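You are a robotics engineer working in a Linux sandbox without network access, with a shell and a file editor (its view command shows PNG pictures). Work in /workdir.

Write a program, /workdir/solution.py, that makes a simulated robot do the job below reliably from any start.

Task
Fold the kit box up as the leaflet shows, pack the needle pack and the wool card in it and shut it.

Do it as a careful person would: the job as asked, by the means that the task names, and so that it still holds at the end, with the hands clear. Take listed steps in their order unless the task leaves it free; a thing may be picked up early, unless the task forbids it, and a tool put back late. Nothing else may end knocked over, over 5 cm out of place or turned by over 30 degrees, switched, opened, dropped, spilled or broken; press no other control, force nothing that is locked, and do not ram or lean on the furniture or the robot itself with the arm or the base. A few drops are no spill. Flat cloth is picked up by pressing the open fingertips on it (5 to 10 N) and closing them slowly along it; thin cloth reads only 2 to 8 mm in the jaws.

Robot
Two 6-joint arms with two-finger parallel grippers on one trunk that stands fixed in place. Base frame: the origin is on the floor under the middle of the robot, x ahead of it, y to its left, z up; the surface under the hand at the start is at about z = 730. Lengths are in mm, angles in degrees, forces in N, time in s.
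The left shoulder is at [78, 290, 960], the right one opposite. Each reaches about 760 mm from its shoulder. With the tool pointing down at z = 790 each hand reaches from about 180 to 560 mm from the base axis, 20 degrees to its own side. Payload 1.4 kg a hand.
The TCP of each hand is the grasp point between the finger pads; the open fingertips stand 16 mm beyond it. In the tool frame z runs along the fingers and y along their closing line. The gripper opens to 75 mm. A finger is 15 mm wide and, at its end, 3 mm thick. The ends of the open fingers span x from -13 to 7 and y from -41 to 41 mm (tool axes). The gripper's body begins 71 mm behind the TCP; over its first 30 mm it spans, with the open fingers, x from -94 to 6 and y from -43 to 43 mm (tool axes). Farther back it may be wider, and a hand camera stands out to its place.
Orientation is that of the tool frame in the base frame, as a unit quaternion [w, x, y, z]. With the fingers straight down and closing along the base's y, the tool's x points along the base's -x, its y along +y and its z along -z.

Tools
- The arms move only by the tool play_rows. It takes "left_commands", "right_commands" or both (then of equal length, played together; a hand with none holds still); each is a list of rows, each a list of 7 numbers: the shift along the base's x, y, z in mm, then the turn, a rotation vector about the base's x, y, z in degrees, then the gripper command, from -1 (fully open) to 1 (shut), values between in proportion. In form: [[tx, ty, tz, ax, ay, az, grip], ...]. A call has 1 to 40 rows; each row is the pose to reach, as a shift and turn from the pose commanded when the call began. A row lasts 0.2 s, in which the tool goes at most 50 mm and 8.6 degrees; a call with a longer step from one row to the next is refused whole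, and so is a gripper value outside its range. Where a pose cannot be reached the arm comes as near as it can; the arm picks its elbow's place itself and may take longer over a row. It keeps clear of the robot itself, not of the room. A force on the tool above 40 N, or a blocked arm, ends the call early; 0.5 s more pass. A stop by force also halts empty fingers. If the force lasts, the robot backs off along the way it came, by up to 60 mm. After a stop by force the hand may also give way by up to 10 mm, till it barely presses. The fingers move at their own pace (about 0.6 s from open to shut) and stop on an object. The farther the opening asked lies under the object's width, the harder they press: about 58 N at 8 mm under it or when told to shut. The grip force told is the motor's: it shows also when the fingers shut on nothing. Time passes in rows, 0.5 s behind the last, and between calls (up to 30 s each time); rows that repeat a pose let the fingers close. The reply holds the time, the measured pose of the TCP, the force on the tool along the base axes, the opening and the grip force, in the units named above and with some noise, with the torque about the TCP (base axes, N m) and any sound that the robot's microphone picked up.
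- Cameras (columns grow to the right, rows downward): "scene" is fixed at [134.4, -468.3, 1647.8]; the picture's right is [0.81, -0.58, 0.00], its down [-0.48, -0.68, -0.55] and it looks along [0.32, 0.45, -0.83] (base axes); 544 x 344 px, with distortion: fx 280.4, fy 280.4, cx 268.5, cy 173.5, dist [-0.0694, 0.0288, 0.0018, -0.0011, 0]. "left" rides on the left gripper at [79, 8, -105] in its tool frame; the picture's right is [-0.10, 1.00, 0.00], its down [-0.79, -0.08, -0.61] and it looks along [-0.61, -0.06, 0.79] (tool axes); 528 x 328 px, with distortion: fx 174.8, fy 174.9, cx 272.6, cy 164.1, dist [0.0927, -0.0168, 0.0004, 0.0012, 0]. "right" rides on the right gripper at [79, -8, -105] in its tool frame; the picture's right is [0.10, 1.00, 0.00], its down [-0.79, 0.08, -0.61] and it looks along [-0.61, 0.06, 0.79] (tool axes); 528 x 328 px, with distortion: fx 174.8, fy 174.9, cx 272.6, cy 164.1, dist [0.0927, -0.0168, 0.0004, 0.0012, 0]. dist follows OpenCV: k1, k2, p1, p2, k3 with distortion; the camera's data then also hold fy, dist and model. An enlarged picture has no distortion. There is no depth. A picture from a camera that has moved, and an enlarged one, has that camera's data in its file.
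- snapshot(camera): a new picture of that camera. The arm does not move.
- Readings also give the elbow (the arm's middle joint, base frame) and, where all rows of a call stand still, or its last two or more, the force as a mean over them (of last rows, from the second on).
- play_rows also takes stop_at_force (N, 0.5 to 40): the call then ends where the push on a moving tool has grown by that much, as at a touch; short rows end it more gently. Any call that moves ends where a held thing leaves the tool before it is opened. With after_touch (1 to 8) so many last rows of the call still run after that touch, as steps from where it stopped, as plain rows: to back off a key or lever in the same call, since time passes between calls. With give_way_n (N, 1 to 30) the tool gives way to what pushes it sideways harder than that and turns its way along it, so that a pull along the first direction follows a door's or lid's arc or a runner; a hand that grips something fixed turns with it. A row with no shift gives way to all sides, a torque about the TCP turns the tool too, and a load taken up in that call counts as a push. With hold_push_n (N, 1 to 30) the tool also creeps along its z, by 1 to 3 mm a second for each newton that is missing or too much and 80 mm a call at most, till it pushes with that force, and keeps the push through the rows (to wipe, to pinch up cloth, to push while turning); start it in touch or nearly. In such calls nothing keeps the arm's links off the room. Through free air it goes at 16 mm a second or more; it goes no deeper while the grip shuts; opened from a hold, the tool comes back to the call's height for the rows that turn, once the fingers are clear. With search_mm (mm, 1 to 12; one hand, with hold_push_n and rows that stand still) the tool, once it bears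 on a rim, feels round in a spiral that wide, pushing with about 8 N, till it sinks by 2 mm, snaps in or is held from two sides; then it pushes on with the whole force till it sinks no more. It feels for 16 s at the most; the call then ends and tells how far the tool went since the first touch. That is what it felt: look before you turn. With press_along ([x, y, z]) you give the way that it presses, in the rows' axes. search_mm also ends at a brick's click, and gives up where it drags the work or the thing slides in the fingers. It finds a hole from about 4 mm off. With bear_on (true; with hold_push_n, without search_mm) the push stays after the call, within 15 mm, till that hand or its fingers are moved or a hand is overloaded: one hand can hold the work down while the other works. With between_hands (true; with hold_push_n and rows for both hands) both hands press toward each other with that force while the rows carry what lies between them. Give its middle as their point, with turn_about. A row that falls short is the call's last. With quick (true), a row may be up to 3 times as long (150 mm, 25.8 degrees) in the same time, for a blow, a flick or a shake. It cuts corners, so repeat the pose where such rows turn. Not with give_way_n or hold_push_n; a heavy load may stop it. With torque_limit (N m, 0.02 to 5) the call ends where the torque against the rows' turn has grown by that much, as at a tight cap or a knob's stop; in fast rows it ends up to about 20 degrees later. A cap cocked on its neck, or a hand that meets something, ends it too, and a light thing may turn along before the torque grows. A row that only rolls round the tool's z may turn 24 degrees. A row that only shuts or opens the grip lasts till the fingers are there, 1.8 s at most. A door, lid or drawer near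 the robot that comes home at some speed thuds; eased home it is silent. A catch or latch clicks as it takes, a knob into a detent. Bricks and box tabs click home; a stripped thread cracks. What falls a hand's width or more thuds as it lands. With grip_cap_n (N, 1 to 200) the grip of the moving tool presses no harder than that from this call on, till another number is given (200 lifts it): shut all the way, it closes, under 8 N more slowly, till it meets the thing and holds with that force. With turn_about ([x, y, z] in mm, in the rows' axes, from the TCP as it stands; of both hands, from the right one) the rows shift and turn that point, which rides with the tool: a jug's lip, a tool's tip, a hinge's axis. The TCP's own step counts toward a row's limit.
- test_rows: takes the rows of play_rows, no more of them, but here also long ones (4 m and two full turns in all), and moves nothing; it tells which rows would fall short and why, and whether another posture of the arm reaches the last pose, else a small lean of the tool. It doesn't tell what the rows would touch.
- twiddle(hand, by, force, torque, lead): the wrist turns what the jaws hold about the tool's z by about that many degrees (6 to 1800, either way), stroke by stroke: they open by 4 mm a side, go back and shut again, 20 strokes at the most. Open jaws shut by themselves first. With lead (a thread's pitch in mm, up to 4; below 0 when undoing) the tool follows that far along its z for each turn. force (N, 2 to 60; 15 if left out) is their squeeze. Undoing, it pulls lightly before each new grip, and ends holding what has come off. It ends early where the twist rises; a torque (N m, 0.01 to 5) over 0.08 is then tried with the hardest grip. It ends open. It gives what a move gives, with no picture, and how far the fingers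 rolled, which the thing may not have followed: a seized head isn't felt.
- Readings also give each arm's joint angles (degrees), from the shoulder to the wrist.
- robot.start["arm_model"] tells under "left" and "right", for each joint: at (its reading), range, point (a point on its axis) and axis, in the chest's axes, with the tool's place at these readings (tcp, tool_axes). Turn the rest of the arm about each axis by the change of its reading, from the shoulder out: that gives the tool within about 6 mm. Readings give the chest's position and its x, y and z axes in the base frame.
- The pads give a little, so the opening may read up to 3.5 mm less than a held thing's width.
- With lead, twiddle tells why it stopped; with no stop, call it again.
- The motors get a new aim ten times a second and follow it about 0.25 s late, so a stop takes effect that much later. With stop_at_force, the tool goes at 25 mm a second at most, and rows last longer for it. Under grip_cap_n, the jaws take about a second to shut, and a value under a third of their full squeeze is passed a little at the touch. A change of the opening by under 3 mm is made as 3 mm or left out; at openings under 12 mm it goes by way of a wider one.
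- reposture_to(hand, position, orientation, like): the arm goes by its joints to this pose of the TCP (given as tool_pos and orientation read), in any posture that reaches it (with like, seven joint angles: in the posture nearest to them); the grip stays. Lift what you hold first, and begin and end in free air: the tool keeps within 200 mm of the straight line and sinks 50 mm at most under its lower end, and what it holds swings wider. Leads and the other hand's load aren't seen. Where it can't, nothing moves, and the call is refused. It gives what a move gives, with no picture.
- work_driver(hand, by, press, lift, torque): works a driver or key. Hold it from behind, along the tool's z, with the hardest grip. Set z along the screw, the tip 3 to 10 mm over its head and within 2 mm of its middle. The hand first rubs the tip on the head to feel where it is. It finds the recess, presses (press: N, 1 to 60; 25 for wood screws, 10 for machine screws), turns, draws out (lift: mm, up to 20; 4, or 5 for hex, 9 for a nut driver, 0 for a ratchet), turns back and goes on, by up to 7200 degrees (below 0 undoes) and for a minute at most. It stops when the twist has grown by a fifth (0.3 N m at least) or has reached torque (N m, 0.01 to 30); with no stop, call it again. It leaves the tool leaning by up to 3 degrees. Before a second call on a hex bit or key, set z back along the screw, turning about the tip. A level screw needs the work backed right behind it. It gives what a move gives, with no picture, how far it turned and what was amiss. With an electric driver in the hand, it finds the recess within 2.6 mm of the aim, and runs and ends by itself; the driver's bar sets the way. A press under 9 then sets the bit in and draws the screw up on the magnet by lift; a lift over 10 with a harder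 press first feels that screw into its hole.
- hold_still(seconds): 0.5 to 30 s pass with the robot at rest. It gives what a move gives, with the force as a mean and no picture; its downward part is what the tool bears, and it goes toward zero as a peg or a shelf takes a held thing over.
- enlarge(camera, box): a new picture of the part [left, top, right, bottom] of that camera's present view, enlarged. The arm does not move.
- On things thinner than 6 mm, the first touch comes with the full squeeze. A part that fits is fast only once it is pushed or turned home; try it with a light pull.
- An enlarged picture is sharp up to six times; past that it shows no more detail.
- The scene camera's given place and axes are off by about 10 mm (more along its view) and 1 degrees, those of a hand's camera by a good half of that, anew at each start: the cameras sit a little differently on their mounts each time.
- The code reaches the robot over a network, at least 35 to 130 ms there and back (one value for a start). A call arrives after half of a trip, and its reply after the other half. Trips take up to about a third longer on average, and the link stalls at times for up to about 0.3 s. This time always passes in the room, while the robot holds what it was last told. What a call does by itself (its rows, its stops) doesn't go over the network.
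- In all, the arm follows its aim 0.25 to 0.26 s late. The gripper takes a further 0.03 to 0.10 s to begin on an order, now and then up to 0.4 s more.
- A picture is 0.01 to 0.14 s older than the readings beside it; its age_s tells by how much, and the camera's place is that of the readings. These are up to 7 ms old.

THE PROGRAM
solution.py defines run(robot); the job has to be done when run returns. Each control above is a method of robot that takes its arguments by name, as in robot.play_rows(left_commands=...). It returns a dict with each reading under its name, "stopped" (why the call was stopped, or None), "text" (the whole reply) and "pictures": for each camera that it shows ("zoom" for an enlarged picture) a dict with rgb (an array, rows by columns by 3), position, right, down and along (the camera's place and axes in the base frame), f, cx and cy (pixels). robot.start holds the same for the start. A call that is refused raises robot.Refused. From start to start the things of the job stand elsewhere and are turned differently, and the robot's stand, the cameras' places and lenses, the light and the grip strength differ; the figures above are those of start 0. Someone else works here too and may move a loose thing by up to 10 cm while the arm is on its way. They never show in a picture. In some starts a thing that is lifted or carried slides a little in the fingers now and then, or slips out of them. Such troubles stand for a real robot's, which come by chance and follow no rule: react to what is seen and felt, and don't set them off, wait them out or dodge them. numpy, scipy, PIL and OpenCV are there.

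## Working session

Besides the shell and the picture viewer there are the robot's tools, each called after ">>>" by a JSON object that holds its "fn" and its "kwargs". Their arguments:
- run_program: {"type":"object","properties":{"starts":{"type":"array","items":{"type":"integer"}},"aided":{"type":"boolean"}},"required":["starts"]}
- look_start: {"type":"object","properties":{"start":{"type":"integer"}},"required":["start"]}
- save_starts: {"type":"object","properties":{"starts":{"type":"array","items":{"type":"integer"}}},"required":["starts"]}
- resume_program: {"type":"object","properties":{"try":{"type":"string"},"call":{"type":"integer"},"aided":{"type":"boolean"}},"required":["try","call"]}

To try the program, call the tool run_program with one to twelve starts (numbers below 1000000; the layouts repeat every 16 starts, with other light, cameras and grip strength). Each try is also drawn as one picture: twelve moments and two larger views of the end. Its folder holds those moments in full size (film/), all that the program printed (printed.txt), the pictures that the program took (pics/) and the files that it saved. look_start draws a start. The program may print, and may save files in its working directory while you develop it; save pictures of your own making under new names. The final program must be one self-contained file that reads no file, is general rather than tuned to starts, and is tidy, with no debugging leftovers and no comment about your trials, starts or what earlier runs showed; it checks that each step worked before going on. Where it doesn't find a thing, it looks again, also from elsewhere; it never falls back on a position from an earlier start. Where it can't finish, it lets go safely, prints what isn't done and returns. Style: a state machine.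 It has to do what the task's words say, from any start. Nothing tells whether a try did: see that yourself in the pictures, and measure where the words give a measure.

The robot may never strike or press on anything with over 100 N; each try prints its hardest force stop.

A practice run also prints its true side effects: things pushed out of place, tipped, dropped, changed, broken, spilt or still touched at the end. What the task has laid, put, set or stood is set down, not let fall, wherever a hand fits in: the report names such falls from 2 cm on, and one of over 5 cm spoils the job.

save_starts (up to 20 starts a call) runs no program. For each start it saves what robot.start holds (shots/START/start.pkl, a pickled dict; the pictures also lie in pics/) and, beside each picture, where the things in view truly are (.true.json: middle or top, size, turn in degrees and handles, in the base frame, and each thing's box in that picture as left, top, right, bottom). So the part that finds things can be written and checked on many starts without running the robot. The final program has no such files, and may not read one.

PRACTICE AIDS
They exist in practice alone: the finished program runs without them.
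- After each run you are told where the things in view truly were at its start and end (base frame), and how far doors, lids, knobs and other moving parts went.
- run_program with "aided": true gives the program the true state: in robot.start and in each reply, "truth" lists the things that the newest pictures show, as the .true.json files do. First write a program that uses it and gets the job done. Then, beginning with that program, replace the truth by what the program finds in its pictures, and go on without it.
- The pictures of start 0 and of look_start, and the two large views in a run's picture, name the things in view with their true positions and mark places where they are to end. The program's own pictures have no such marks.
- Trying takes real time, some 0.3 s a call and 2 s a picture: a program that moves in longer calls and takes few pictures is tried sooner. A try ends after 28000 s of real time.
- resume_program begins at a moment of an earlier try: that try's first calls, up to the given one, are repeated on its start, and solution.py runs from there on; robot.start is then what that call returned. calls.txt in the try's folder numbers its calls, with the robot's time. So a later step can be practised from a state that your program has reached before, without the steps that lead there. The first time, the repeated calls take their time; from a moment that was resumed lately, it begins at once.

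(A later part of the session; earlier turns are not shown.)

>>> {"fn": "run_program", "kwargs": {"starts": [44,52,55,59,56,60,66,67,69,79,78,71], "aided": true}}

```text
start 44: the program ran to its end; ended at 2370 s after 1175 calls; force stops 1, the hardest at 40 N; side effects: none; picture: runs/098_start44/film.png
truly, at the start (base frame, mm): kit box middle [426.0, 23.0, 731.0], turned 11.0 degrees; needle pack middle [486.0, -282.0, 740.0], turned 149.0 degrees; kit box inside top [426.0, 24.0, 733.0], turned 11.0 degrees; wool card middle [454.0, 383.0, 739.0], turned 6.0 degrees; kit box left front ear middle [336.0, -99.0, 731.0], turned to -0.0 degrees (shut 90.0, open 0.0); kit box left side middle [316.0, 1.0, 731.0], turned to -0.0 degrees (shut 90.0, open 0.0); kit box front wall middle [445.0, -78.0, 731.0], turned to -0.0 degrees (shut 90.0, open 0.0); kit box wall top middle [451.0, -106.0, 731.0], turned to -0.0 degrees (shut 90.0, open 0.0); kit box inner wall middle [456.0, -134.0, 731.0], turned to -0.0 degrees (shut 90.0, open 0.0); kit box left lid wing middle [288.0, 202.0, 731.0], turned to 0.0 degrees (shut 90.0, open 0.0); kit box left back ear middle [296.0, 101.0, 731.0], turned to 0.0 degrees (shut 90.0, open 0.0); kit box lid middle [388.0, 218.0, 731.0], turned to 0.0 degrees (shut 90.0, open 0.0); kit box back wall middle [406.0, 123.0, 731.0], turned to -0.0 degrees (shut 90.0, open 0.0); kit box lid flap middle [370.0, 309.0, 731.0], turned to 0.0 degrees (shut 90.0, open 0.0); kit box right front ear middle [555.0, -57.0, 731.0], turned to -0.0 degrees (shut 90.0, open 0.0); kit box right lid wing middle [487.0, 241.0, 731.0], turned to 0.0 degrees (shut 90.0, open 0.0)
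truly, at the end (base frame, mm): kit box wall top middle [411.0, -122.0, 783.0], turned to 90.4 degrees (shut 90.0, open 0.0); kit box front wall middle [412.0, -125.0, 757.0], turned to 89.4 degrees (shut 90.0, open 0.0); kit box inner wall middle [411.0, -118.0, 757.0], turned to 88.8 degrees (shut 90.0, open 0.0)
truly, parts that move: kit box left front ear turns from 90 (shut) to 0 (open) degrees: -0 at the start, -52.5 to 156.2 on the way, 89.6 at the end; kit box left side turns from 90 (shut) to 0 (open) degrees: -0 at the start, -0 to 156.1 on the way, 89.8 at the end; kit box front wall turns from 90 (shut) to 0 (open) degrees: -0 at the start, -1.1 to 90.5 on the way, 89.4 at the end; kit box wall top turns from 90 (shut) to 0 (open) degrees: -0 at the start, -2 to 97 on the way, 90.4 at the end; kit box inner wall turns from 90 (shut) to 0 (open) degrees: -0 at the start, -0 to 110.2 on the way, 88.8 at the end; kit box left lid wing turns from 90 (shut) to 0 (open) degrees: 0 at the start, 0 to 155.2 on the way, 88.1 at the end; kit box left back ear turns from 90 (shut) to 0 (open) degrees: 0 at the start, -52.8 to 157.2 on the way, 89.5 at the end; kit box lid turns from 90 (shut) to 0 (open) degrees: 0 at the start, -0.5 to 94.9 on the way, 94.4 at the end
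While folding the sides up: the robot stopped a move.
While folding the wings and the flap of the lid: the robot stopped a move.
While folding the wings and the flap of the lid: the robot stopped a move.
The box is folded, packed and shut.

start 52: the program ran to its end; ended at 2212 s after 1145 calls; force stops 0; side effects: none; picture: runs/098_start52/film.png
truly, at the start (base frame, mm): kit box middle [415.0, 18.0, 731.0], turned 20.0 degrees; needle pack middle [502.0, -237.0, 740.0], turned 60.0 degrees; kit box inside top [415.0, 19.0, 733.0], turned 20.0 degrees; wool card middle [431.0, 401.0, 739.0], turned 16.0 degrees; kit box lid middle [346.0, 204.0, 731.0], turned to 0.0 degrees (shut 90.0, open 0.0); kit box left front ear middle [346.0, -118.0, 731.0], turned to -0.0 degrees (shut 90.0, open 0.0); kit box left side middle [310.0, -22.0, 731.0], turned to -0.0 degrees (shut 90.0, open 0.0); kit box back wall middle [379.0, 114.0, 731.0], turned to -0.0 degrees (shut 90.0, open 0.0); kit box left lid wing middle [249.0, 172.0, 731.0], turned to 0.0 degrees (shut 90.0, open 0.0); kit box right lid wing middle [439.0, 243.0, 731.0], turned to 0.0 degrees (shut 90.0, open 0.0); kit box lid flap middle [313.0, 291.0, 731.0], turned to 0.0 degrees (shut 90.0, open 0.0); kit box front wall middle [451.0, -78.0, 731.0], turned to -0.0 degrees (shut 90.0, open 0.0); kit box left back ear middle [275.0, 74.0, 731.0], turned to 0.0 degrees (shut 90.0, open 0.0); kit box wall top middle [461.0, -105.0, 731.0], turned to -0.0 degrees (shut 90.0, open 0.0); kit box right back ear middle [485.0, 152.0, 731.0], turned to 0.0 degrees (shut 90.0, open 0.0); kit box inner wall middle [471.0, -132.0, 731.0], turned to -0.0 degrees (shut 90.0, open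 0.0)
truly, at the end (base frame, mm): kit box middle [408.0, -33.0, 731.0], turned 2.0 degrees; thread reel middle [527.0, -540.0, 751.0], turned -90.0 degrees; yellow t-shirt middle [416.0, -810.0, 732.0], its own corners (two of the hem, then the upper outer ends) [[233.0, -945.0, 732.0], [234.0, -676.0, 735.0], [503.0, -601.0, 733.0], [503.0, -1019.0, 733.0]], the middle of its top edge [576.0, -810.0, 732.0], 100% lying open; kit box wall top middle [411.0, -107.0, 782.0], turned to 90.6 degrees (shut 90.0, open 0.0)
truly, parts that move: kit box lid turns from 90 (shut) to 0 (open) degrees: 0 at the start, -0.4 to 94.7 on the way, 92.3 at the end; kit box left front ear turns from 90 (shut) to 0 (open) degrees: -0 at the start, -43.5 to 157.1 on the way, 89.6 at the end; kit box left side turns from 90 (shut) to 0 (open) degrees: -0 at the start, -0 to 153.3 on the way, 89.7 at the end; kit box back wall turns from 90 (shut) to 0 (open) degrees: -0 at the start, -0.8 to 90.5 on the way, 87.5 at the end; kit box left lid wing turns from 90 (shut) to 0 (open) degrees: 0 at the start, 0 to 166.3 on the way, 96.2 at the end; kit box right lid wing turns from 90 (shut) to 0 (open) degrees: 0 at the start, 0 to 154.1 on the way, 88 at the end; kit box lid flap turns from 90 (shut) to 0 (open) degrees: 0 at the start, -7.4 to 146.1 on the way, 87.4 at the end; kit box front wall turns from 90 (shut) to 0 (open) degrees: -0 at the start, -3.5 to 90.5 on the way, 89.4 at the end
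While folding the wings and the flap of the lid: the robot stopped a move.
The box is folded, packed and shut.

start 55: the program ran to its end; ended at 2496 s after 1226 calls; force stops 2, the hardest at 40 N; side effects: none; picture: runs/098_start55/film.png
truly, at the start (base frame, mm): kit box middle [437.0, -26.0, 731.0], turned -3.0 degrees; needle pack middle [560.0, -330.0, 740.0], turned 102.0 degrees; kit box inside top [438.0, -24.0, 733.0], turned -3.0 degrees; wool card middle [488.0, 358.0, 739.0], turned -7.0 degrees; kit box left lid wing middle [347.0, 182.0, 731.0], turned to 0.0 degrees (shut 90.0, open 0.0); kit box left back ear middle [331.0, 82.0, 731.0], turned to 0.0 degrees (shut 90.0, open 0.0); kit box lid middle [449.0, 173.0, 731.0], turned to 0.0 degrees (shut 90.0, open 0.0); kit box back wall middle [443.0, 76.0, 731.0], turned to -0.0 degrees (shut 90.0, open 0.0); kit box lid flap middle [454.0, 265.0, 731.0], turned to 0.0 degrees (shut 90.0, open 0.0); kit box left front ear middle [320.0, -122.0, 731.0], turned to -0.0 degrees (shut 90.0, open 0.0); kit box left side middle [325.0, -20.0, 731.0], turned to -0.0 degrees (shut 90.0, open 0.0); kit box front wall middle [432.0, -128.0, 731.0], turned to -0.0 degrees (shut 90.0, open 0.0); kit box wall top middle [430.0, -157.0, 731.0], turned to -0.0 degrees (shut 90.0, open 0.0); kit box right lid wing middle [550.0, 171.0, 731.0], turned to 0.0 degrees (shut 90.0, open 0.0); kit box inner wall middle [429.0, -185.0, 731.0], turned to -0.0 degrees (shut 90.0, open 0.0); kit box right back ear middle [555.0, 69.0, 731.0], turned to 0.0 degrees (shut 90.0, open 0.0)
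truly, at the end (base frame, mm): thread reel middle [577.0, -590.0, 751.0], turned -90.0 degrees; kit box wall top middle [410.0, -101.0, 783.0], turned to 90.1 degrees (shut 90.0, open 0.0)
truly, parts that move: kit box left lid wing turns from 90 (shut) to 0 (open) degrees: 0 at the start, 0 to 152.9 on the way, 88 at the end; kit box left back ear turns from 90 (shut) to 0 (open) degrees: 0 at the start, -50.5 to 156.5 on the way, 89.5 at the end; kit box lid turns from 90 (shut) to 0 (open) degrees: 0 at the start, -1.3 to 95 on the way, 94.9 at the end; kit box back wall turns from 90 (shut) to 0 (open) degrees: -0 at the start, -2.1 to 90.5 on the way, 87.7 at the end; kit box lid flap turns from 90 (shut) to 0 (open) degrees: 0 at the start, -10.8 to 133.7 on the way, 84.8 at the end; kit box left front ear turns from 90 (shut) to 0 (open) degrees: -0 at the start, -50.2 to 156.7 on the way, 89.6 at the end; kit box left side turns from 90 (shut) to 0 (open) degrees: -0 at the start, -0 to 155.5 on the way, 89.7 at the end; kit box front wall turns from 90 (shut) to 0 (open) degrees: -0 at the start, -2.6 to 90.5 on the way, 89.4 at the end
While folding the sides up: the robot stopped a move.
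While folding the back wall up: the robot stopped a move.
While folding the wings and the flap of the lid: the robot stopped a move.
The box is folded, packed and shut.

start 59: the program ran to its end; ended at 2583 s after 1271 calls; force stops 2, the hardest at 40 N; side effects: none; picture: runs/098_start59/film.png
truly, at the start (base frame, mm): kit box middle [416.0, -19.0, 731.0], turned 19.0 degrees; needle pack middle [476.0, -303.0, 740.0], turned 166.0 degrees; kit box inside top [415.0, -17.0, 733.0], turned 19.0 degrees; wool card middle [447.0, 360.0, 739.0], turned -44.0 degrees; kit box left front ear middle [344.0, -153.0, 731.0], turned to -0.0 degrees (shut 90.0, open 0.0); kit box front wall middle [450.0, -116.0, 731.0], turned to -0.0 degrees (shut 90.0, open 0.0); kit box wall top middle [459.0, -143.0, 731.0], turned to -0.0 degrees (shut 90.0, open 0.0); kit box inner wall middle [469.0, -170.0, 731.0], turned to -0.0 degrees (shut 90.0, open 0.0); kit box left side middle [310.0, -56.0, 731.0], turned to -0.0 degrees (shut 90.0, open 0.0); kit box right front ear middle [555.0, -79.0, 731.0], turned to -0.0 degrees (shut 90.0, open 0.0); kit box left back ear middle [276.0, 40.0, 731.0], turned to 0.0 degrees (shut 90.0, open 0.0); kit box back wall middle [382.0, 77.0, 731.0], turned to -0.0 degrees (shut 90.0, open 0.0); kit box right side middle [522.0, 18.0, 731.0], turned to -0.0 degrees (shut 90.0, open 0.0); kit box lid flap middle [319.0, 256.0, 731.0], turned to 0.0 degrees (shut 90.0, open 0.0); kit box right back ear middle [488.0, 114.0, 731.0], turned to 0.0 degrees (shut 90.0, open 0.0); kit box left lid wing middle [253.0, 138.0, 731.0], turned to 0.0 degrees (shut 90.0, open 0.0)
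truly, at the end (base frame, mm): kit box middle [419.0, -54.0, 731.0], turned 0.0 degrees; yellow t-shirt middle [415.0, -810.0, 732.0], its own corners (two of the hem, then the upper outer ends) [[233.0, -945.0, 732.0], [233.0, -676.0, 735.0], [503.0, -601.0, 733.0], [503.0, -1019.0, 733.0]], the middle of its top edge [576.0, -810.0, 732.0], 100% lying open; kit box wall top middle [419.0, -127.0, 783.0], turned to 90.0 degrees (shut 90.0, open 0.0); kit box front wall middle [419.0, -131.0, 757.0], turned to 89.4 degrees (shut 90.0, open 0.0)
truly, parts that move: kit box left front ear turns from 90 (shut) to 0 (open) degrees: -0 at the start, -44.3 to 156.9 on the way, 89.6 at the end; kit box front wall turns from 90 (shut) to 0 (open) degrees: -0 at the start, -1.6 to 90.5 on the way, 89.4 at the end; kit box wall top turns from 90 (shut) to 0 (open) degrees: -0 at the start, -1.2 to 97.8 on the way, 90 at the end; kit box inner wall turns from 90 (shut) to 0 (open) degrees: -0 at the start, -0 to 109.6 on the way, 89.2 at the end; kit box left side turns from 90 (shut) to 0 (open) degrees: -0 at the start, -0 to 153.6 on the way, 89.7 at the end; kit box right front ear turns from 90 (shut) to 0 (open) degrees: -0 at the start, -35.1 to 155.8 on the way, 89.6 at the end; kit box left back ear turns from 90 (shut) to 0 (open) degrees: 0 at the start, -44.6 to 156.8 on the way, 90 at the end; kit box back wall turns from 90 (shut) to 0 (open) degrees: -0 at the start, -2.8 to 90.5 on the way, 87.7 at the end
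While folding the sides up: the robot stopped a move.
While folding the wings and the flap of the lid: the robot stopped a move.
While folding the wings and the flap of the lid: the robot stopped a move.
While folding the wings and the flap of the lid: the robot stopped a move.
While folding the wings and the flap of the lid: the robot stopped a move.
While folding the wings and the flap of the lid: the robot stopped a move.
While folding the wings and the flap of the lid: the robot stopped a move.
The box is folded, packed and shut.

start 56: the program ran to its end; ended at 2359 s after 1189 calls; force stops 1, the hardest at 40 N; side effects: none; picture: runs/098_start56/film.png
truly, at the start (base frame, mm): kit box middle [512.0, 70.0, 731.0], turned -173.0 degrees; needle pack middle [659.0, -325.0, 740.0], turned 150.0 degrees; kit box inside top [512.0, 68.0, 733.0], turned -173.0 degrees; wool card middle [578.0, 352.0, 739.0], turned -74.0 degrees; kit box right lid wing middle [434.0, -143.0, 731.0], turned to 0.0 degrees (shut 90.0, open 0.0); kit box right back ear middle [412.0, -44.0, 731.0], turned to 0.0 degrees (shut 90.0, open 0.0); kit box lid middle [535.0, -128.0, 731.0], turned to 0.0 degrees (shut 90.0, open 0.0); kit box back wall middle [523.0, -32.0, 731.0], turned to -0.0 degrees (shut 90.0, open 0.0); kit box lid flap middle [545.0, -220.0, 731.0], turned to 0.0 degrees (shut 90.0, open 0.0); kit box right side middle [400.0, 57.0, 731.0], turned to -0.0 degrees (shut 90.0, open 0.0); kit box left lid wing middle [636.0, -119.0, 731.0], turned to 0.0 degrees (shut 90.0, open 0.0); kit box left back ear middle [635.0, -18.0, 731.0], turned to 0.0 degrees (shut 90.0, open 0.0); kit box right front ear middle [388.0, 159.0, 731.0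], turned to -0.0 degrees (shut 90.0, open 0.0); kit box left side middle [623.0, 83.0, 731.0], turned to -0.0 degrees (shut 90.0, open 0.0); kit box front wall middle [500.0, 172.0, 731.0], turned to -0.0 degrees (shut 90.0, open 0.0); kit box wall top middle [496.0, 200.0, 731.0], turned to -0.0 degrees (shut 90.0, open 0.0)
truly, at the end (base frame, mm): kit box middle [403.0, 18.0, 731.0], turned 177.0 degrees
truly, parts that move: kit box right lid wing turns from 90 (shut) to 0 (open) degrees: 0 at the start, 0 to 165.7 on the way, 95.4 at the end; kit box right back ear turns from 90 (shut) to 0 (open) degrees: 0 at the start, -50.8 to 156.5 on the way, 89.5 at the end; kit box lid turns from 90 (shut) to 0 (open) degrees: 0 at the start, -0.3 to 94.9 on the way, 94.6 at the end; kit box back wall turns from 90 (shut) to 0 (open) degrees: -0 at the start, -1.8 to 90.5 on the way, 87.7 at the end; kit box lid flap turns from 90 (shut) to 0 (open) degrees: 0 at the start, -13.4 to 151 on the way, 85.1 at the end; kit box right side turns from 90 (shut) to 0 (open) degrees: -0 at the start, -0 to 155.5 on the way, 89.7 at the end; kit box left lid wing turns from 90 (shut) to 0 (open) degrees: 0 at the start, 0 to 152.5 on the way, 88.1 at the end; kit box left back ear turns from 90 (shut) to 0 (open) degrees: 0 at the start, -32.6 to 156.2 on the way, 89.8 at the end
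While folding the sides up: the robot stopped a move.
While folding the sides up: the robot stopped a move.
While folding the sides up: the robot stopped a move.
While folding the sides up: the robot stopped a move.
While folding the wings and the flap of the lid: the robot stopped a move.
The box is folded, packed and shut.

start 60: the program ran to its end; ended at 2556 s after 1234 calls; force stops 2, the hardest at 40 N; side effects: none; picture: runs/098_start60/film.png
truly, at the start (base frame, mm): kit box middle [426.0, 23.0, 731.0], turned 11.0 degrees; needle pack middle [486.0, -282.0, 740.0], turned 149.0 degrees; kit box inside top [426.0, 24.0, 733.0], turned 11.0 degrees; wool card middle [454.0, 383.0, 739.0], turned 6.0 degrees; kit box left front ear middle [335.0, -99.0, 731.0], turned to -0.0 degrees (shut 90.0, open 0.0); kit box left side middle [316.0, 1.0, 731.0], turned to -0.0 degrees (shut 90.0, open 0.0); kit box lid middle [388.0, 218.0, 731.0], turned to 0.0 degrees (shut 90.0, open 0.0); kit box left lid wing middle [288.0, 202.0, 731.0], turned to 0.0 degrees (shut 90.0, open 0.0); kit box front wall middle [445.0, -78.0, 731.0], turned to -0.0 degrees (shut 90.0, open 0.0); kit box wall top middle [451.0, -106.0, 731.0], turned to -0.0 degrees (shut 90.0, open 0.0); kit box inner wall middle [456.0, -134.0, 731.0], turned to -0.0 degrees (shut 90.0, open 0.0); kit box back wall middle [406.0, 123.0, 731.0], turned to -0.0 degrees (shut 90.0, open 0.0); kit box lid flap middle [370.0, 309.0, 731.0], turned to 0.0 degrees (shut 90.0, open 0.0); kit box left back ear middle [296.0, 101.0, 731.0], turned to 0.0 degrees (shut 90.0, open 0.0); kit box right lid wing middle [487.0, 241.0, 731.0], turned to 0.0 degrees (shut 90.0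, open 0.0); kit box right back ear middle [516.0, 144.0, 731.0], turned to 0.0 degrees (shut 90.0, open 0.0)
truly, at the end (base frame, mm): kit box middle [409.0, -40.0, 731.0], turned 3.0 degrees; thread reel middle [577.0, -540.0, 751.0], turned -90.0 degrees; kit box wall top middle [414.0, -113.0, 783.0], turned to 90.0 degrees (shut 90.0, open 0.0)
truly, parts that move: kit box left front ear turns from 90 (shut) to 0 (open) degrees: -0 at the start, -48 to 157 on the way, 89.6 at the end; kit box left side turns from 90 (shut) to 0 (open) degrees: -0 at the start, -0 to 154.7 on the way, 89.6 at the end; kit box lid turns from 90 (shut) to 0 (open) degrees: 0 at the start, -0.2 to 92.2 on the way, 92.1 at the end; kit box left lid wing turns from 90 (shut) to 0 (open) degrees: 0 at the start, 0 to 168.7 on the way, 98.4 at the end; kit box front wall turns from 90 (shut) to 0 (open) degrees: -0 at the start, -1 to 90.6 on the way, 89.4 at the end; kit box wall top turns from 90 (shut) to 0 (open) degrees: -0 at the start, -1.3 to 97.8 on the way, 90 at the end; kit box inner wall turns from 90 (shut) to 0 (open) degrees: -0 at the start, -0 to 111.5 on the way, 89.2 at the end; kit box back wall turns from 90 (shut) to 0 (open) degrees: -0 at the start, -2.2 to 90.5 on the way, 87.5 at the end
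While folding the sides up: the robot stopped a move.
While folding the sides up: the robot stopped a move.
While folding the wings and the flap of the lid: the robot stopped a move.
The box is folded, packed and shut.

start 66: the program ran to its end; ended at 2618 s after 1244 calls; force stops 1, the hardest at 40 N; side effects: none; picture: runs/098_start66/film.png
truly, at the start (base frame, mm): kit box middle [402.0, -105.0, 731.0], turned 17.0 degrees; needle pack middle [501.0, -377.0, 740.0], turned -116.0 degrees; kit box inside top [402.0, -104.0, 733.0], turned 17.0 degrees; wool card middle [514.0, 271.0, 739.0], turned -162.0 degrees; kit box lid middle [343.0, 85.0, 731.0], turned to 0.0 degrees (shut 90.0, open 0.0); kit box lid flap middle [315.0, 173.0, 731.0], turned to 0.0 degrees (shut 90.0, open 0.0); kit box left lid wing middle [245.0, 57.0, 731.0], turned to 0.0 degrees (shut 90.0, open 0.0); kit box right lid wing middle [438.0, 118.0, 731.0], turned to 0.0 degrees (shut 90.0, open 0.0); kit box back wall middle [372.0, -8.0, 731.0], turned to -0.0 degrees (shut 90.0, open 0.0); kit box left back ear middle [265.0, -42.0, 731.0], turned to 0.0 degrees (shut 90.0, open 0.0); kit box right back ear middle [479.0, 25.0, 731.0], turned to 0.0 degrees (shut 90.0, open 0.0); kit box left side middle [295.0, -139.0, 731.0], turned to -0.0 degrees (shut 90.0, open 0.0); kit box right side middle [509.0, -72.0, 731.0], turned to -0.0 degrees (shut 90.0, open 0.0); kit box left front ear middle [326.0, -237.0, 731.0], turned to -0.0 degrees (shut 90.0, open 0.0); kit box front wall middle [433.0, -203.0, 731.0], turned to -0.0 degrees (shut 90.0, open 0.0); kit box right front ear middle [540.0, -170.0, 731.0], turned to -0.0 degrees (shut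 90.0, open 0.0)
truly, at the end (base frame, mm): kit box middle [387.0, -50.0, 731.0], turned 4.0 degrees; thread reel middle [527.0, -640.0, 751.0], turned -90.0 degrees; kit box wall top middle [392.0, -123.0, 782.0], turned to 93.3 degrees (shut 90.0, open 0.0); kit box front wall middle [392.0, -126.0, 757.0], turned to 89.5 degrees (shut 90.0, open 0.0); kit box inner wall middle [392.0, -119.0, 757.0], turned to 85.9 degrees (shut 90.0, open 0.0)
truly, parts that move: kit box lid turns from 90 (shut) to 0 (open) degrees: 0 at the start, -1.1 to 94.9 on the way, 93.6 at the end; kit box lid flap turns from 90 (shut) to 0 (open) degrees: 0 at the start, -7.7 to 134.8 on the way, 86.1 at the end; kit box left lid wing turns from 90 (shut) to 0 (open) degrees: 0 at the start, 0 to 167.1 on the way, 97.5 at the end; kit box right lid wing turns from 90 (shut) to 0 (open) degrees: 0 at the start, 0 to 149.3 on the way, 88 at the end; kit box back wall turns from 90 (shut) to 0 (open) degrees: -0 at the start, -2.2 to 90.5 on the way, 87.6 at the end; kit box left back ear turns from 90 (shut) to 0 (open) degrees: 0 at the start, -45 to 156.8 on the way, 89.5 at the end; kit box right back ear turns from 90 (shut) to 0 (open) degrees: 0 at the start, -36 to 155.7 on the way, 89.5 at the end; kit box left side turns from 90 (shut) to 0 (open) degrees: -0 at the start, -0 to 153.7 on the way, 89.8 at the end
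While folding the sides up: the robot stopped a move.
While folding the sides up: the robot stopped a move.
While folding the wings and the flap of the lid: the robot stopped a move.
While folding the wings and the flap of the lid: the robot stopped a move.
While folding the wings and the flap of the lid: the robot stopped a move.
While folding the wings and the flap of the lid: the robot stopped a move.
While folding the wings and the flap of the lid: the robot stopped a move.
The box is folded, packed and shut.

start 67: the program ran to its end; ended at 3121 s after 1445 calls; force stops 2, the hardest at 40 N; side effects: none; picture: runs/098_start67/film.png
truly, at the start (base frame, mm): kit box middle [504.0, -41.0, 731.0], turned 141.0 degrees; needle pack middle [508.0, -380.0, 740.0], turned -32.0 degrees; kit box inside top [503.0, -42.0, 733.0], turned 141.0 degrees; wool card middle [542.0, 315.0, 739.0], turned 175.0 degrees; kit box lid middle [380.0, -196.0, 731.0], turned to 0.0 degrees (shut 90.0, open 0.0); kit box right lid wing middle [298.0, -135.0, 731.0], turned to 0.0 degrees (shut 90.0, open 0.0); kit box back wall middle [440.0, -121.0, 731.0], turned to 0.0 degrees (shut 90.0, open 0.0); kit box right back ear middle [353.0, -50.0, 731.0], turned to 0.0 degrees (shut 90.0, open 0.0); kit box lid flap middle [322.0, -268.0, 731.0], turned to 0.0 degrees (shut 90.0, open 0.0); kit box right side middle [417.0, 29.0, 731.0], turned to -0.0 degrees (shut 90.0, open 0.0); kit box left lid wing middle [457.0, -262.0, 731.0], turned to 0.0 degrees (shut 90.0, open 0.0); kit box right front ear middle [481.0, 109.0, 731.0], turned to -0.0 degrees (shut 90.0, open 0.0); kit box left back ear middle [528.0, -190.0, 731.0], turned to 0.0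 degrees (shut 90.0, open 0.0); kit box left side middle [592.0, -111.0, 731.0], turned to 0.0 degrees (shut 90.0, open 0.0); kit box front wall middle [568.0, 39.0, 731.0], turned to -0.0 degrees (shut 90.0, open 0.0); kit box wall top middle [586.0, 61.0, 731.0], turned to -0.0 degrees (shut 90.0, open 0.0)
truly, at the end (base frame, mm): kit box middle [405.0, -33.0, 731.0], turned 128.0 degrees; needle pack middle [508.0, -380.0, 740.0], turned -32.0 degrees; kit box inside top [404.0, -34.0, 733.0], turned 128.0 degrees; wool card middle [542.0, 315.0, 739.0], turned 175.0 degrees; kit box left lid wing middle [335.0, -216.0, 816.0], turned to 0.6 degrees (shut 90.0, open 0.0); kit box lid flap middle [227.0, -172.0, 884.0], turned to -0.4 degrees (shut 90.0, open 0.0); kit box lid middle [274.0, -135.0, 814.0], turned to 16.8 degrees (shut 90.0, open 0.0); kit box left back ear middle [384.0, -124.0, 757.0], turned to 91.9 degrees (shut 90.0, open 0.0); thread reel middle [627.0, -590.0, 751.0], turned -90.0 degrees; kit box back wall middle [328.0, -93.0, 745.0], turned to 32.8 degrees (shut 90.0, open 0.0); kit box right lid wing middle [211.0, -56.0, 816.0], turned to 0.8 degrees (shut 90.0, open 0.0)
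truly, parts that move: kit box lid turns from 90 (shut) to 0 (open) degrees: 0 at the start, -0.2 to 42.6 on the way, 16.8 at the end; kit box right lid wing turns from 90 (shut) to 0 (open) degrees: 0 at the start, 0 to 0.8 on the way, 0.8 at the end; kit box back wall turns from 90 (shut) to 0 (open) degrees: 0 at the start, -1.1 to 76.5 on the way, 32.8 at the end; kit box right back ear turns from 90 (shut) to 0 (open) degrees: 0 at the start, -42 to 150.7 on the way, 87.3 at the end; kit box lid flap turns from 90 (shut) to 0 (open) degrees: 0 at the start, -21 to 56.5 on the way, -0.4 at the end; kit box right side turns from 90 (shut) to 0 (open) degrees: -0 at the start, -0 to 152.8 on the way, 89.5 at the end; kit box left lid wing turns from 90 (shut) to 0 (open) degrees: 0 at the start, 0 to 1.2 on the way, 0.6 at the end; kit box right front ear turns from 90 (shut) to 0 (open) degrees: -0 at the start, -41.6 to 156.5 on the way, 89.6 at the end
While folding the sides up: the robot stopped a move.
While folding the sides up: the robot stopped a move.
Not done: folding the wings and the flap of the lid, packing the box, shutting the lid, tucking the wings and the flap of the lid in

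start 69: the program ran to its end; ended at 2349 s after 1197 calls; force stops 1, the hardest at 40 N; side effects: none; picture: runs/098_start69/film.png
truly, at the start (base frame, mm): kit box middle [406.0, 194.0, 731.0], turned 174.0 degrees; needle pack middle [484.0, -218.0, 740.0], turned 29.0 degrees; kit box inside top [406.0, 193.0, 733.0], turned 174.0 degrees; wool card middle [430.0, 486.0, 739.0], turned 71.0 degrees; thread reel middle [527.0, -440.0, 751.0], turned -90.0 degrees; kit box right front ear middle [306.0, 308.0, 731.0], turned to -0.0 degrees (shut 90.0, open 0.0); yellow t-shirt middle [415.0, -710.0, 732.0], its own corners (two of the hem, then the upper outer ends) [[233.0, -845.0, 732.0], [233.0, -576.0, 735.0], [503.0, -501.0, 733.0], [503.0, -919.0, 733.0]], the middle of its top edge [576.0, -710.0, 732.0], 100% lying open; kit box lid flap middle [376.0, -96.0, 731.0], turned to 0.0 degrees (shut 90.0, open 0.0); kit box inner wall middle [423.0, 353.0, 731.0], turned to -0.0 degrees (shut 90.0, open 0.0); kit box wall top middle [420.0, 325.0, 731.0], turned to -0.0 degrees (shut 90.0, open 0.0); kit box front wall middle [417.0, 296.0, 731.0], turned to -0.0 degrees (shut 90.0, open 0.0); kit box right side middle [295.0, 206.0, 731.0], turned to -0.0 degrees (shut 90.0, open 0.0)
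truly, at the end (base frame, mm): kit box middle [411.0, 41.0, 731.0], turned 175.0 degrees; kit box inside top [411.0, 39.0, 733.0], turned 175.0 degrees; thread reel middle [527.0, -440.0, 751.0], turned -90.0 degrees; yellow t-shirt middle [415.0, -710.0, 732.0], its own corners (two of the hem, then the upper outer ends) [[233.0, -845.0, 732.0], [233.0, -576.0, 735.0], [503.0, -501.0, 733.0], [503.0, -919.0, 733.0]], the middle of its top edge [576.0, -710.0, 732.0], 100% lying open; kit box wall top middle [418.0, 114.0, 782.0], turned to 91.3 degrees (shut 90.0, open 0.0); kit box front wall middle [418.0, 117.0, 757.0], turned to 89.4 degrees (shut 90.0, open 0.0)
truly, parts that move: kit box right front ear turns from 90 (shut) to 0 (open) degrees: -0 at the start, -44.6 to 156.3 on the way, 89.6 at the end; kit box lid flap turns from 90 (shut) to 0 (open) degrees: 0 at the start, -12.8 to 147.9 on the way, 85.1 at the end; kit box inner wall turns from 90 (shut) to 0 (open) degrees: -0 at the start, -0 to 110.6 on the way, 87.9 at the end; kit box wall top turns from 90 (shut) to 0 (open) degrees: -0 at the start, -1.4 to 97.7 on the way, 91.3 at the end; kit box front wall turns from 90 (shut) to 0 (open) degrees: -0 at the start, -2.9 to 90.6 on the way, 89.4 at the end; kit box right side turns from 90 (shut) to 0 (open) degrees: -0 at the start, -0 to 153.6 on the way, 89.7 at the end; kit box right back ear turns from 90 (shut) to 0 (open) degrees: 0 at the start, -44.9 to 157.1 on the way, 89.5 at the end; kit box back wall turns from 90 (shut) to 0 (open) degrees: -0 at the start, -2.4 to 90.5 on the way, 87.7 at the end
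While folding the sides up: the robot stopped a move.
While folding the wings and the flap of the lid: the robot stopped a move.
While folding the wings and the flap of the lid: the robot stopped a move.
While folding the wings and the flap of the lid: the robot stopped a move.
The box is folded, packed and shut.

start 79: the program ran to its end; ended at 2471 s after 1252 calls; force stops 1, the hardest at 40 N; side effects: none; picture: runs/098_start79/film.png
truly, at the start (base frame, mm): kit box middle [443.0, 50.0, 731.0], turned -23.0 degrees; needle pack middle [490.0, -221.0, 740.0], turned -45.0 degrees; kit box inside top [443.0, 52.0, 733.0], turned -23.0 degrees; wool card middle [515.0, 435.0, 739.0], turned -1.0 degrees; kit box left back ear middle [379.0, 187.0, 731.0], turned to 0.0 degrees (shut 90.0, open 0.0); kit box left side middle [339.0, 93.0, 731.0], turned to -0.0 degrees (shut 90.0, open 0.0); kit box left lid wing middle [427.0, 276.0, 731.0], turned to 0.0 degrees (shut 90.0, open 0.0); kit box back wall middle [482.0, 144.0, 731.0], turned to -0.0 degrees (shut 90.0, open 0.0); kit box lid middle [520.0, 234.0, 731.0], turned to 0.0 degrees (shut 90.0, open 0.0); thread reel middle [577.0, -490.0, 751.0], turned -90.0 degrees; kit box left front ear middle [300.0, -1.0, 731.0], turned to -0.0 degrees (shut 90.0, open 0.0); kit box front wall middle [403.0, -44.0, 731.0], turned to -0.0 degrees (shut 90.0, open 0.0); kit box lid flap middle [556.0, 319.0, 731.0], turned to 0.0 degrees (shut 90.0, open 0.0); kit box right back ear middle [585.0, 100.0, 731.0], turned to 0.0 degrees (shut 90.0, open 0.0); kit box wall top middle [392.0, -71.0, 731.0], turned to -0.0 degrees (shut 90.0, open 0.0); kit box right side middle [546.0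, 7.0, 731.0], turned to -0.0 degrees (shut 90.0, open 0.0)
truly, at the end (base frame, mm): kit box middle [390.0, -15.0, 731.0], turned 1.0 degrees; thread reel middle [577.0, -490.0, 751.0], turned -90.0 degrees; yellow t-shirt middle [465.0, -760.0, 732.0], its own corners (two of the hem, then the upper outer ends) [[283.0, -895.0, 732.0], [283.0, -626.0, 735.0], [553.0, -551.0, 733.0], [553.0, -969.0, 733.0]], the middle of its top edge [626.0, -760.0, 732.0], 100% lying open
truly, parts that move: kit box left back ear turns from 90 (shut) to 0 (open) degrees: 0 at the start, -41 to 157.9 on the way, 89.5 at the end; kit box left side turns from 90 (shut) to 0 (open) degrees: -0 at the start, -0 to 152.5 on the way, 89.9 at the end; kit box left lid wing turns from 90 (shut) to 0 (open) degrees: 0 at the start, 0 to 164.1 on the way, 95.4 at the end; kit box back wall turns from 90 (shut) to 0 (open) degrees: -0 at the start, -3 to 90.5 on the way, 87.7 at the end; kit box lid turns from 90 (shut) to 0 (open) degrees: 0 at the start, -4.9 to 94.9 on the way, 94.9 at the end; kit box left front ear turns from 90 (shut) to 0 (open) degrees: -0 at the start, -40.7 to 156.9 on the way, 89.6 at the end; kit box front wall turns from 90 (shut) to 0 (open) degrees: -0 at the start, -3.1 to 90.5 on the way, 89.4 at the end; kit box lid flap turns from 90 (shut) to 0 (open) degrees: 0 at the start, -11 to 145.3 on the way, 84.8 at the end
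While folding the sides up: the robot stopped a move.
While folding the wings and the flap of the lid: the robot stopped a move.
The box is folded, packed and shut.

start 78: the program ran to its end; ended at 2487 s after 1253 calls; force stops 1, the hardest at 40 N; side effects: none; picture: runs/098_start78/film.png
truly, at the start (base frame, mm): kit box middle [452.0, -86.0, 731.0], turned -27.0 degrees; needle pack middle [579.0, -345.0, 740.0], turned -76.0 degrees; kit box inside top [453.0, -85.0, 733.0], turned -27.0 degrees; wool card middle [528.0, 324.0, 739.0], turned 37.0 degrees; kit box left back ear middle [398.0, 55.0, 731.0], turned to 0.0 degrees (shut 90.0, open 0.0); kit box left lid wing middle [453.0, 140.0, 731.0], turned to 0.0 degrees (shut 90.0, open 0.0); kit box left side middle [352.0, -36.0, 731.0], turned to 0.0 degrees (shut 90.0, open 0.0); kit box back wall middle [498.0, 5.0, 731.0], turned to -0.0 degrees (shut 90.0, open 0.0); kit box lid middle [542.0, 92.0, 731.0], turned to 0.0 degrees (shut 90.0, open 0.0); kit box left front ear middle [306.0, -127.0, 731.0], turned to -0.0 degrees (shut 90.0, open 0.0); kit box lid flap middle [583.0, 174.0, 731.0], turned to 0.0 degrees (shut 90.0, open 0.0); kit box front wall middle [406.0, -177.0, 731.0], turned to -0.0 degrees (shut 90.0, open 0.0); thread reel middle [627.0, -640.0, 751.0], turned -90.0 degrees; kit box inner wall middle [380.0, -229.0, 731.0], turned to -0.0 degrees (shut 90.0, open 0.0); kit box right lid wing middle [634.0, 49.0, 731.0], turned to 0.0 degrees (shut 90.0, open 0.0); kit box right back ear middle [598.0, -46.0, 731.0], turned to 0.0 degrees (shut 90.0, open 0.0)
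truly, at the end (base frame, mm): kit box middle [412.0, -20.0, 731.0], turned 3.0 degrees
truly, parts that move: kit box left back ear turns from 90 (shut) to 0 (open) degrees: 0 at the start, -46.4 to 156.6 on the way, 89.5 at the end; kit box left lid wing turns from 90 (shut) to 0 (open) degrees: 0 at the start, 0 to 161.9 on the way, 92.9 at the end; kit box left side turns from 90 (shut) to 0 (open) degrees: 0 at the start, 0 to 154.2 on the way, 89.8 at the end; kit box back wall turns from 90 (shut) to 0 (open) degrees: -0 at the start, -2.3 to 90.5 on the way, 87.6 at the end; kit box lid turns from 90 (shut) to 0 (open) degrees: 0 at the start, -1.2 to 94.9 on the way, 93.3 at the end; kit box left front ear turns from 90 (shut) to 0 (open) degrees: -0 at the start, -46.1 to 157.5 on the way, 89.6 at the end; kit box lid flap turns from 90 (shut) to 0 (open) degrees: 0 at the start, -9.5 to 152.1 on the way, 86.5 at the end; kit box front wall turns from 90 (shut) to 0 (open) degrees: -0 at the start, -0.5 to 90.6 on the way, 89.5 at the end
While folding the sides up: the robot stopped a move.
While folding the sides up: the robot stopped a move.
While folding the sides up: the robot stopped a move.
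While folding the wings and the flap of the lid: the robot stopped a move.
The box is folded, packed and shut.

start 71: the program ran to its end; ended at 2675 s after 1359 calls; force stops 1, the hardest at 40 N; side effects: none; picture: runs/098_start71/film.png
truly, at the start (base frame, mm): kit box middle [437.0, -26.0, 731.0], turned -3.0 degrees; needle pack middle [560.0, -330.0, 740.0], turned 102.0 degrees; kit box inside top [438.0, -24.0, 733.0], turned -3.0 degrees; wool card middle [488.0, 358.0, 739.0], turned -7.0 degrees; kit box left lid wing middle [347.0, 182.0, 731.0], turned to 0.0 degrees (shut 90.0, open 0.0); kit box left back ear middle [331.0, 82.0, 731.0], turned to 0.0 degrees (shut 90.0, open 0.0); kit box lid middle [449.0, 173.0, 731.0], turned to 0.0 degrees (shut 90.0, open 0.0); kit box back wall middle [443.0, 76.0, 731.0], turned to -0.0 degrees (shut 90.0, open 0.0); kit box lid flap middle [454.0, 265.0, 731.0], turned to 0.0 degrees (shut 90.0, open 0.0); kit box left side middle [325.0, -20.0, 731.0], turned to -0.0 degrees (shut 90.0, open 0.0); kit box right lid wing middle [550.0, 171.0, 731.0], turned to 0.0 degrees (shut 90.0, open 0.0); kit box right back ear middle [555.0, 69.0, 731.0], turned to 0.0 degrees (shut 90.0, open 0.0); kit box right side middle [549.0, -32.0, 731.0], turned to -0.0 degrees (shut 90.0, open 0.0); kit box left front ear middle [320.0, -122.0, 731.0], turned to -0.0 degrees (shut 90.0, open 0.0); kit box front wall middle [432.0, -128.0, 731.0], turned to -0.0 degrees (shut 90.0, open 0.0); kit box wall top middle [430.0, -157.0, 731.0], turned to -0.0 degrees (shut 90.0, open 0.0)
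truly, at the end (base frame, mm): thread reel middle [577.0, -590.0, 751.0], turned -90.0 degrees; kit box wall top middle [410.0, -108.0, 782.0], turned to 93.1 degrees (shut 90.0, open 0.0)
truly, parts that move: kit box left lid wing turns from 90 (shut) to 0 (open) degrees: 0 at the start, 0 to 148.4 on the way, 89.3 at the end; kit box left back ear turns from 90 (shut) to 0 (open) degrees: 0 at the start, -53.3 to 156.4 on the way, 89.4 at the end; kit box lid turns from 90 (shut) to 0 (open) degrees: 0 at the start, -0.9 to 93.1 on the way, 91.3 at the end; kit box back wall turns from 90 (shut) to 0 (open) degrees: -0 at the start, -1.3 to 90.6 on the way, 87.4 at the end; kit box lid flap turns from 90 (shut) to 0 (open) degrees: 0 at the start, -10.6 to 146.9 on the way, 88.2 at the end; kit box left side turns from 90 (shut) to 0 (open) degrees: -0 at the start, -0 to 156.3 on the way, 89.8 at the end; kit box right lid wing turns from 90 (shut) to 0 (open) degrees: 0 at the start, 0 to 150.9 on the way, 88 at the end; kit box right back ear turns from 90 (shut) to 0 (open) degrees: 0 at the start, -47.6 to 155.7 on the way, 89.5 at the end
While folding the sides up: the robot stopped a move.
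While folding the wings and the flap of the lid: the robot stopped a move.
The box is folded, packed and shut.
```

```bash
cd /workdir; python3 sm.py 098 | sed 's/lid_creases:[0-9]*\///; s/ fw=89.*lbe=[0-9]* lfe=[0-9]*//' | cut -c1-330
```

```text
098_start44 edge260 make_: sides:sli3,rs5,swes2,ls6,F40 ears:sli,fole4 front:iw3,pulf wall_:benw inner:clickclick,locf back_:lea,lf2,rail lid_c:lea5,rlw5,blk2,llw3,lf4 pack:tra2 shut:shul inspe: | err [ 5. -2.] sd [1.7 7.4] q 0.83
    T 1 the robot stopped a move@sides:1927/stroke:1409/roll_over:1395
    T 1 the robot stopped a move@stroke:1409/roll_over:1395
    T 1 the robot stopped a move@stroke:1409/roll_over:1397
    END None #1175 t=2369.6 real=1131 [408, -48] 3.0 t0 bw=88 llw=88 ls=90 l=94 lf=85 rbe=90 rfe=90 rlw=94 rs=90 wt=90 ([414.0, -67.0, 742.0], 3.0) ([407.0, -11.0, 743.0], -179.0)
098_start52 edge195 make_:sho sides:sli3,rs5,swes2,ls5 ears:fole4 front:iw3,pulf wall_:benw inner:clickclick,locf back_:lf2,rail lid_c:lea4,rlw4,blk,llw5,lf4 pack:tra2 shut:shul inspe: | err [-8.  6.] sd [1.4 6.8] q 0.79
    T 1 the robot stopped a move@stroke:1409/roll_over:1395
    END None #1145 t=2211.7 real=1079 [408, -33] 2.0 t0 bw=88 llw=96 ls=90 l=92 lf=87 rbe=90 rfe=90 rlw=88 rs=90 wt=91 ([410.0, -49.0, 742.0], 2.0) ([408.0, 7.0, 743.0], 0.0)
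098_start55 edge260 make_: sides:sli4,rs6,F40,swes2,ls5 ears:sli2,fole5 front:iw3,pulf wall_:benw inner:clickclick,locf back_:lf2,F40,lea,rail lid_c:lea6,rlw4,blk,llw3,lf3 pack:tra2 shut:shul inspe: | err [ 6. -1.] sd [1.2 6.1] q 0.81
    T 1 the robot stopped a move@sides:1927/stroke:1409/roll_over:1395
    T 1 the robot stopped a move@back_wall:2001/raise_lid:1606/take_flap:1493
    T 1 the robot stopped a move@stroke:1409/roll_over:1395
    END None #1226 t=2495.5 real=1174 [404, -27] 4.0 t0 bw=88 llw=88 ls=90 l=95 lf=85 rbe=90 rfe=90 rlw=88 rs=90 wt=90 ([407.0, -45.0, 742.0], 4.0) ([398.0, 8.0, 743.0], -176.0)
098_start56 edge365 make_: sides:blk3,ls6,sli2,F40,swes2,rs4 ears:sli2,fole4 front:iw2,pulf wall_:benw inner:clickclick,locf back_:lf2,rail lid_c:lea5,llw4,blk,rlw4,lf4 pack:tra4,OUT2 shut:shul inspe: | err [13. -4.] sd [1.6 6.7] q 0.79
    T 1 the robot stopped a move@sides:1924/arrange_for:1915/arrange:1907/slide:1363
    T 1 the robot stopped a move@sides:1927/stroke:1409/roll_over:1400
    T 2 the robot stopped a move@sides:1927/stroke:1409/roll_over:1395
    T 1 the robot stopped a move@stroke:1409/roll_over:1395
    END None #1189 t=2358.8 real=1169 [403, 18] 177.0 t0 bw=88 llw=88 ls=90 l=95 lf=85 rbe=90 rfe=90 rlw=95 rs=90 wt=91 ([403.0, 36.0, 742.0], -3.0) ([401.0, -20.0, 743.0], 177.0)
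098_start59 edge200 make_:sho sides:sli3,rs4,swes2,ls6,F40 ears:sli2,fole4 front:iw2,pulf wall_:benw inner:clickclick,locf back_:lf3,rail lid_c:lea6,rlw8,blk5,llw6,F40,lf4 pack:tra2 shut:shul inspe: | err [-5.  8.] sd [1.4 6.5] q 0.83
    T 1 the robot stopped a move@sides:1927/stroke:1409/roll_over:1395
    T 5 the robot stopped a move@stroke:1409/roll_over:1395
    T 1 the robot stopped a move@stroke:1409/roll_over:1397
    END None #1271 t=2583.2 real=1228 [419, -54] 0.0 t0 bw=88 llw=88 ls=90 l=94 lf=86 rbe=90 rfe=90 rlw=93 rs=90 wt=90 ([415.0, -73.0, 742.0], 0.0) ([419.0, -18.0, 743.0], 180.0)
098_start60 edge260 make_: sides:sli4,rs7,F402,swes2,ls5 ears:sli,fole4 front:sli,iw2,pulf wall_:benw inner:clickclick,locf back_:lf2,lea,rail lid_c:lea4,rlw4,blk,llw4,lf4 pack:tra3,OUT shut:shul inspe: | err [ 5. -0.] sd [1.4 6.7] q 0.79
    T 2 the robot stopped a move@sides:1927/stroke:1409/roll_over:1395
    T 1 the robot stopped a move@stroke:1409/roll_over:1395
    END None #1234 t=2556.1 real=1211 [409, -40] 3.0 t0 bw=88 llw=98 ls=90 l=92 lf=88 rbe=90 rfe=90 rlw=91 rs=90 wt=90 ([407.0, -54.0, 742.0], 4.0) ([410.0, 0.0, 743.0], -178.0)
098_start66 edge200 make_:sho sides:sli5,rs5,blk,swes3,ls6,F40 ears:sli2,fole4 front:iw3,pulf wall_:benw inner:clickclick,locf back_:lf2,rail lid_c:lea7,rlw6,blk5,llw4,lf3 pack:tra2 shut:shul inspe: | err [-0.  7.] sd [1.6 6.7] q 0.75
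    T 2 the robot stopped a move@sides:1927/stroke:1409/roll_over:1395
    T 3 the robot stopped a move@stroke:1409/roll_over:1395
    T 2 the robot stopped a move@stroke:1409/roll_over:1397
    END None #1244 t=2617.8 real=1232 [387, -50] 4.0 t0 bw=88 fw=90 iw=86 lbe=90 lfe=90 llw=98 ls=90 l=94 lf=86 rbe=90 rfe=90 rlw=88 rs=90 wt=93 ([388.0, -63.0, 742.0], -176.0) ([380.0, -5.0, 743.0], 3.0)
098_start67 edge310 make_: sides:body,sli6,ls9,F402,swes3,rs4 ears:sli,fole4 front:iw2,pulf wall_:benw inner:clickclick,locf back_:lf2,rail2 lid_c:lea48 | err [5. 0.] sd [3.3 3.6] q 0.74
    T 1 the robot stopped a move@sides:1927/stroke:1409/roll_over:1395
    T 1 the robot stopped a move@sides:1924/arrange_for:1917/arrange:1907/slide:1354
    END lid_creases #1445 t=3120.5 real=1401 [405, -33] 128.0 t0 bw=33 ls=89 l=17 rbe=87 rfe=90 rs=90 wt=91 ([542.0, 315.0, 739.0], 175.0) ([508.0, -380.0, 740.0], -32.0)
098_start69 edge205 make_:sho4 sides:sli2,ls6,F40,swes2,rs4 ears:sli2,fole4 front:iw3,pulf wall_:benw inner:clickclick,locf back_:lf2,rail lid_c:lea3,llw5,blk3,rlw4,lf4 pack:tra3,OUT shut:shul inspe: | err [ 1. -0.] sd [1.1 6.8] q 0.83
    T 1 the robot stopped a move@sides:1927/stroke:1409/roll_over:1395
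    T 2 the robot stopped a move@stroke:1409/roll_over:1395
    T 1 the robot stopped a move@stroke:1409/roll_over:1397
    END None #1197 t=2349.1 real=1154 [411, 41] 175.0 t0 bw=88 llw=96 ls=90 l=95 lf=85 rbe=90 rfe=90 rlw=97 rs=90 wt=91 ([415.0, 60.0, 742.0], -5.0) ([410.0, 5.0, 743.0], -4.0)
098_start71 edge260 make_: sides:sli4,rs5,F40,swes2,ls6,note ears:sli2,fole5 front:iw3,pulf wall_:benw inner:clickclick,locf back_:lf2,rail lid_c:lea6,rlw4,blk,llw4,lf4 pack:tra2 shut:shul inspe: | err [ 6. -0.] sd [1.4 6.8] q 0.85
    T 1 the robot stopped a move@sides:1927/stroke:1409/roll_over:1395
    T 1 the robot stopped a move@stroke:1409/roll_over:1395
    END None #1359 t=2674.5 real=1268 [406, -35] 4.0 t0 bw=87 fw=90 iw=86 lbe=89 lfe=90 llw=89 ls=90 l=91 lf=88 rbe=90 rfe=90 rlw=88 rs=90 wt=93 ([403.0, -56.0, 742.0], 4.0) ([404.0, -1.0, 743.0], -177.0)
098_start78 edge295 make_:sho sides:sli6,rs5,blk2,swes2,ls6,F40 ears:sli2,fole4 front:iw2,pulf wall_:benw inner:clickclick,locf back_:lf2,rail lid_c:lea4,rlw4,blk,llw4,lf4 pack:tra3,OUT shut:shul inspe: | err [-7. -7.] sd [1.3 6. ] q 0.83
    T 3 the robot stopped a move@sides:1927/stroke:1409/roll_over:1395
    T 1 the robot stopped a move@stroke:1409/roll_over:1395
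    END None #1253 t=2487.2 real=1172 [412, -20] 3.0 t0 bw=88 fw=90 iw=86 lbe=90 lfe=90 llw=93 ls=90 l=93 lf=86 rbe=90 rfe=90 rlw=88 rs=90 wt=93 ([417.0, -38.0, 742.0], 3.0) ([410.0, 17.0, 743.0], 2.0)
098_start79 edge245 make_:sho sides:sli4,rs5,swes2,ls6,F40 ears:fole4,sli front:iw3,pulf wall_:benw inner:clickclick,locf back_:lf2,rail lid_c:lea7,rlw4,blk,llw6,lf4 pack:tra2 shut:shul inspe: | err [-6.  1.] sd [1.8 6.7] q 0.78
    T 1 the robot stopped a move@sides:1927/stroke:1409/roll_over:1395
    T 1 the robot stopped a move@stroke:1409/roll_over:1395
    END None #1252 t=2471.2 real=1209 [390, -15] 1.0 t0 bw=88 llw=95 ls=90 l=95 lf=85 rbe=90 rfe=90 rlw=91 rs=90 wt=89 ([392.0, -32.0, 742.0], 1.0) ([387.0, 24.0, 743.0], 1.0)
```

```bash
cd /workdir; sed -n '/== back_wall/,$p' runs/098_start67/log.txt | cut -c1-150 | head -50
```

```text
== back_wall #772 t=1619.9 real=762 [415, 26] 176.0 t0 fw=89 iw=88 lbe=95 lfe=90 ls=90 rbe=88 rfe=90 rs=90 wt=92
  stroke lf r cam-1 tilt0 roll33 d10 peak40 N23 room34
  see r (422,29,176) err[ 6.2 -1.4  0. ] lf=17/16 q0.94/318/2
  stroke lf r cam-1 tilt0 roll33 d11 peak59 N23 room33
  see r (422,30,176) err[ 5.2 -1.1 -0.3] lf=28/26 q0.92/314/2
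  raise_lid #817-836
  see r (425,28,175) err[ 8.1 -2.6 -0.4] bw=32/28 lf=4/3 l=14/18 q0.86/430/2
  raise_lid #842-858
  see r (426,28,174) err[ 8.  -1.7  0.1] bw=41/36 lf=-3/-2 l=14/18 q0.85/408/2
== lid_creases #864 t=1810.9 real=872 [418, 30] 174.0 t0 bw=36 fw=89 iw=88 lbe=95 lfe=90 ls=90 l=18 rbe=88 rfe=90 rs=89 wt=92
  lead #864-872
  see r (420,21,169) err[ 9.4 11.   0.1] l=17/16 q0.99/136/1 TIP 33
  lead #875-882
  see r (391,38,170) err[ 7.3 -0.5  0.2] q0.93/225/2
  lead #887-894
  see r (389,26,164) err[12.8  9.1  0.2] l=16/16 q0.92/249/2 TIP 32
  lead #898-904
  see r (386,39,170) err[8.6 1.8 0.5] q0.82/136/1
  lead #906-913
  see r (382,28,164) err[10.1  0.3 -0.4] l=18/17 q0.94/156/1
  lead #915-922
  see r (378,19,158) err[7.  0.6 0.2] l=18/17 q0.90/120/1
  lead #924-930
  see r (378,11,153) err[ 9.   0.5 -0. ] l=18/17 q0.86/121/1
  lead #932-939
  see r (382,3,149) err[10.6 -0.6 -0.4] l=20/17 q0.88/124/1
  lead #941-947
  see r (387,-11,144) err[ 4.9 -7.4  0. ] l=20/18 q0.80/105/1
  lead #949-955
  see r (392,-16,137) err[ 5.9 -1.4 -0.9] l=17/17 q0.96/151/1
  lead #958-965
  see r (394,-27,130) err[ 5.1 -0.8 -1. ] l=16/16 q0.94/150/1
  lead #968-978
  see r (395,-37,129) err[ 0.4 -7.6  0.3] l=16/17 q0.89/140/1
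  lead #983-993
  see r (409,-32,128) err[ 5.1 -1.2 -1. ] l=14/17 q0.88/146/1
  lead #998-1008
  see r (407,-40,129) err[ 0.5 -7.8  0.6] l=14/17 q0.81/141/1
  lead #1013-1023
  see r (415,-36,128) err[ 4.6 -1.5 -1.1] l=13/17 q0.84/143/1
  lead #1028-1038
  see r (416,-38,128) err[ 4.9 -2.1 -1.1] l=14/17 q0.90/146/1
  lead #1043-1052
  see r (413,-44,129) err[ 0.4 -7.4  0. ] l=14/17 q0.82/130/1
  lead #1057-1069
  see r (422,-39,129) err[ 4.9 -2.1 -1. ] l=14/17 q0.94/136/1
  lead #1074-1084
  see r (424,-41,129) err[ 4.9 -1.6 -1.2] l=14/17 q0.92/147/1
  lead #1089-1098
  see r (426,-43,129) err[ 4.7 -1.9 -1.4] l=14/17 q0.93/148/1
```

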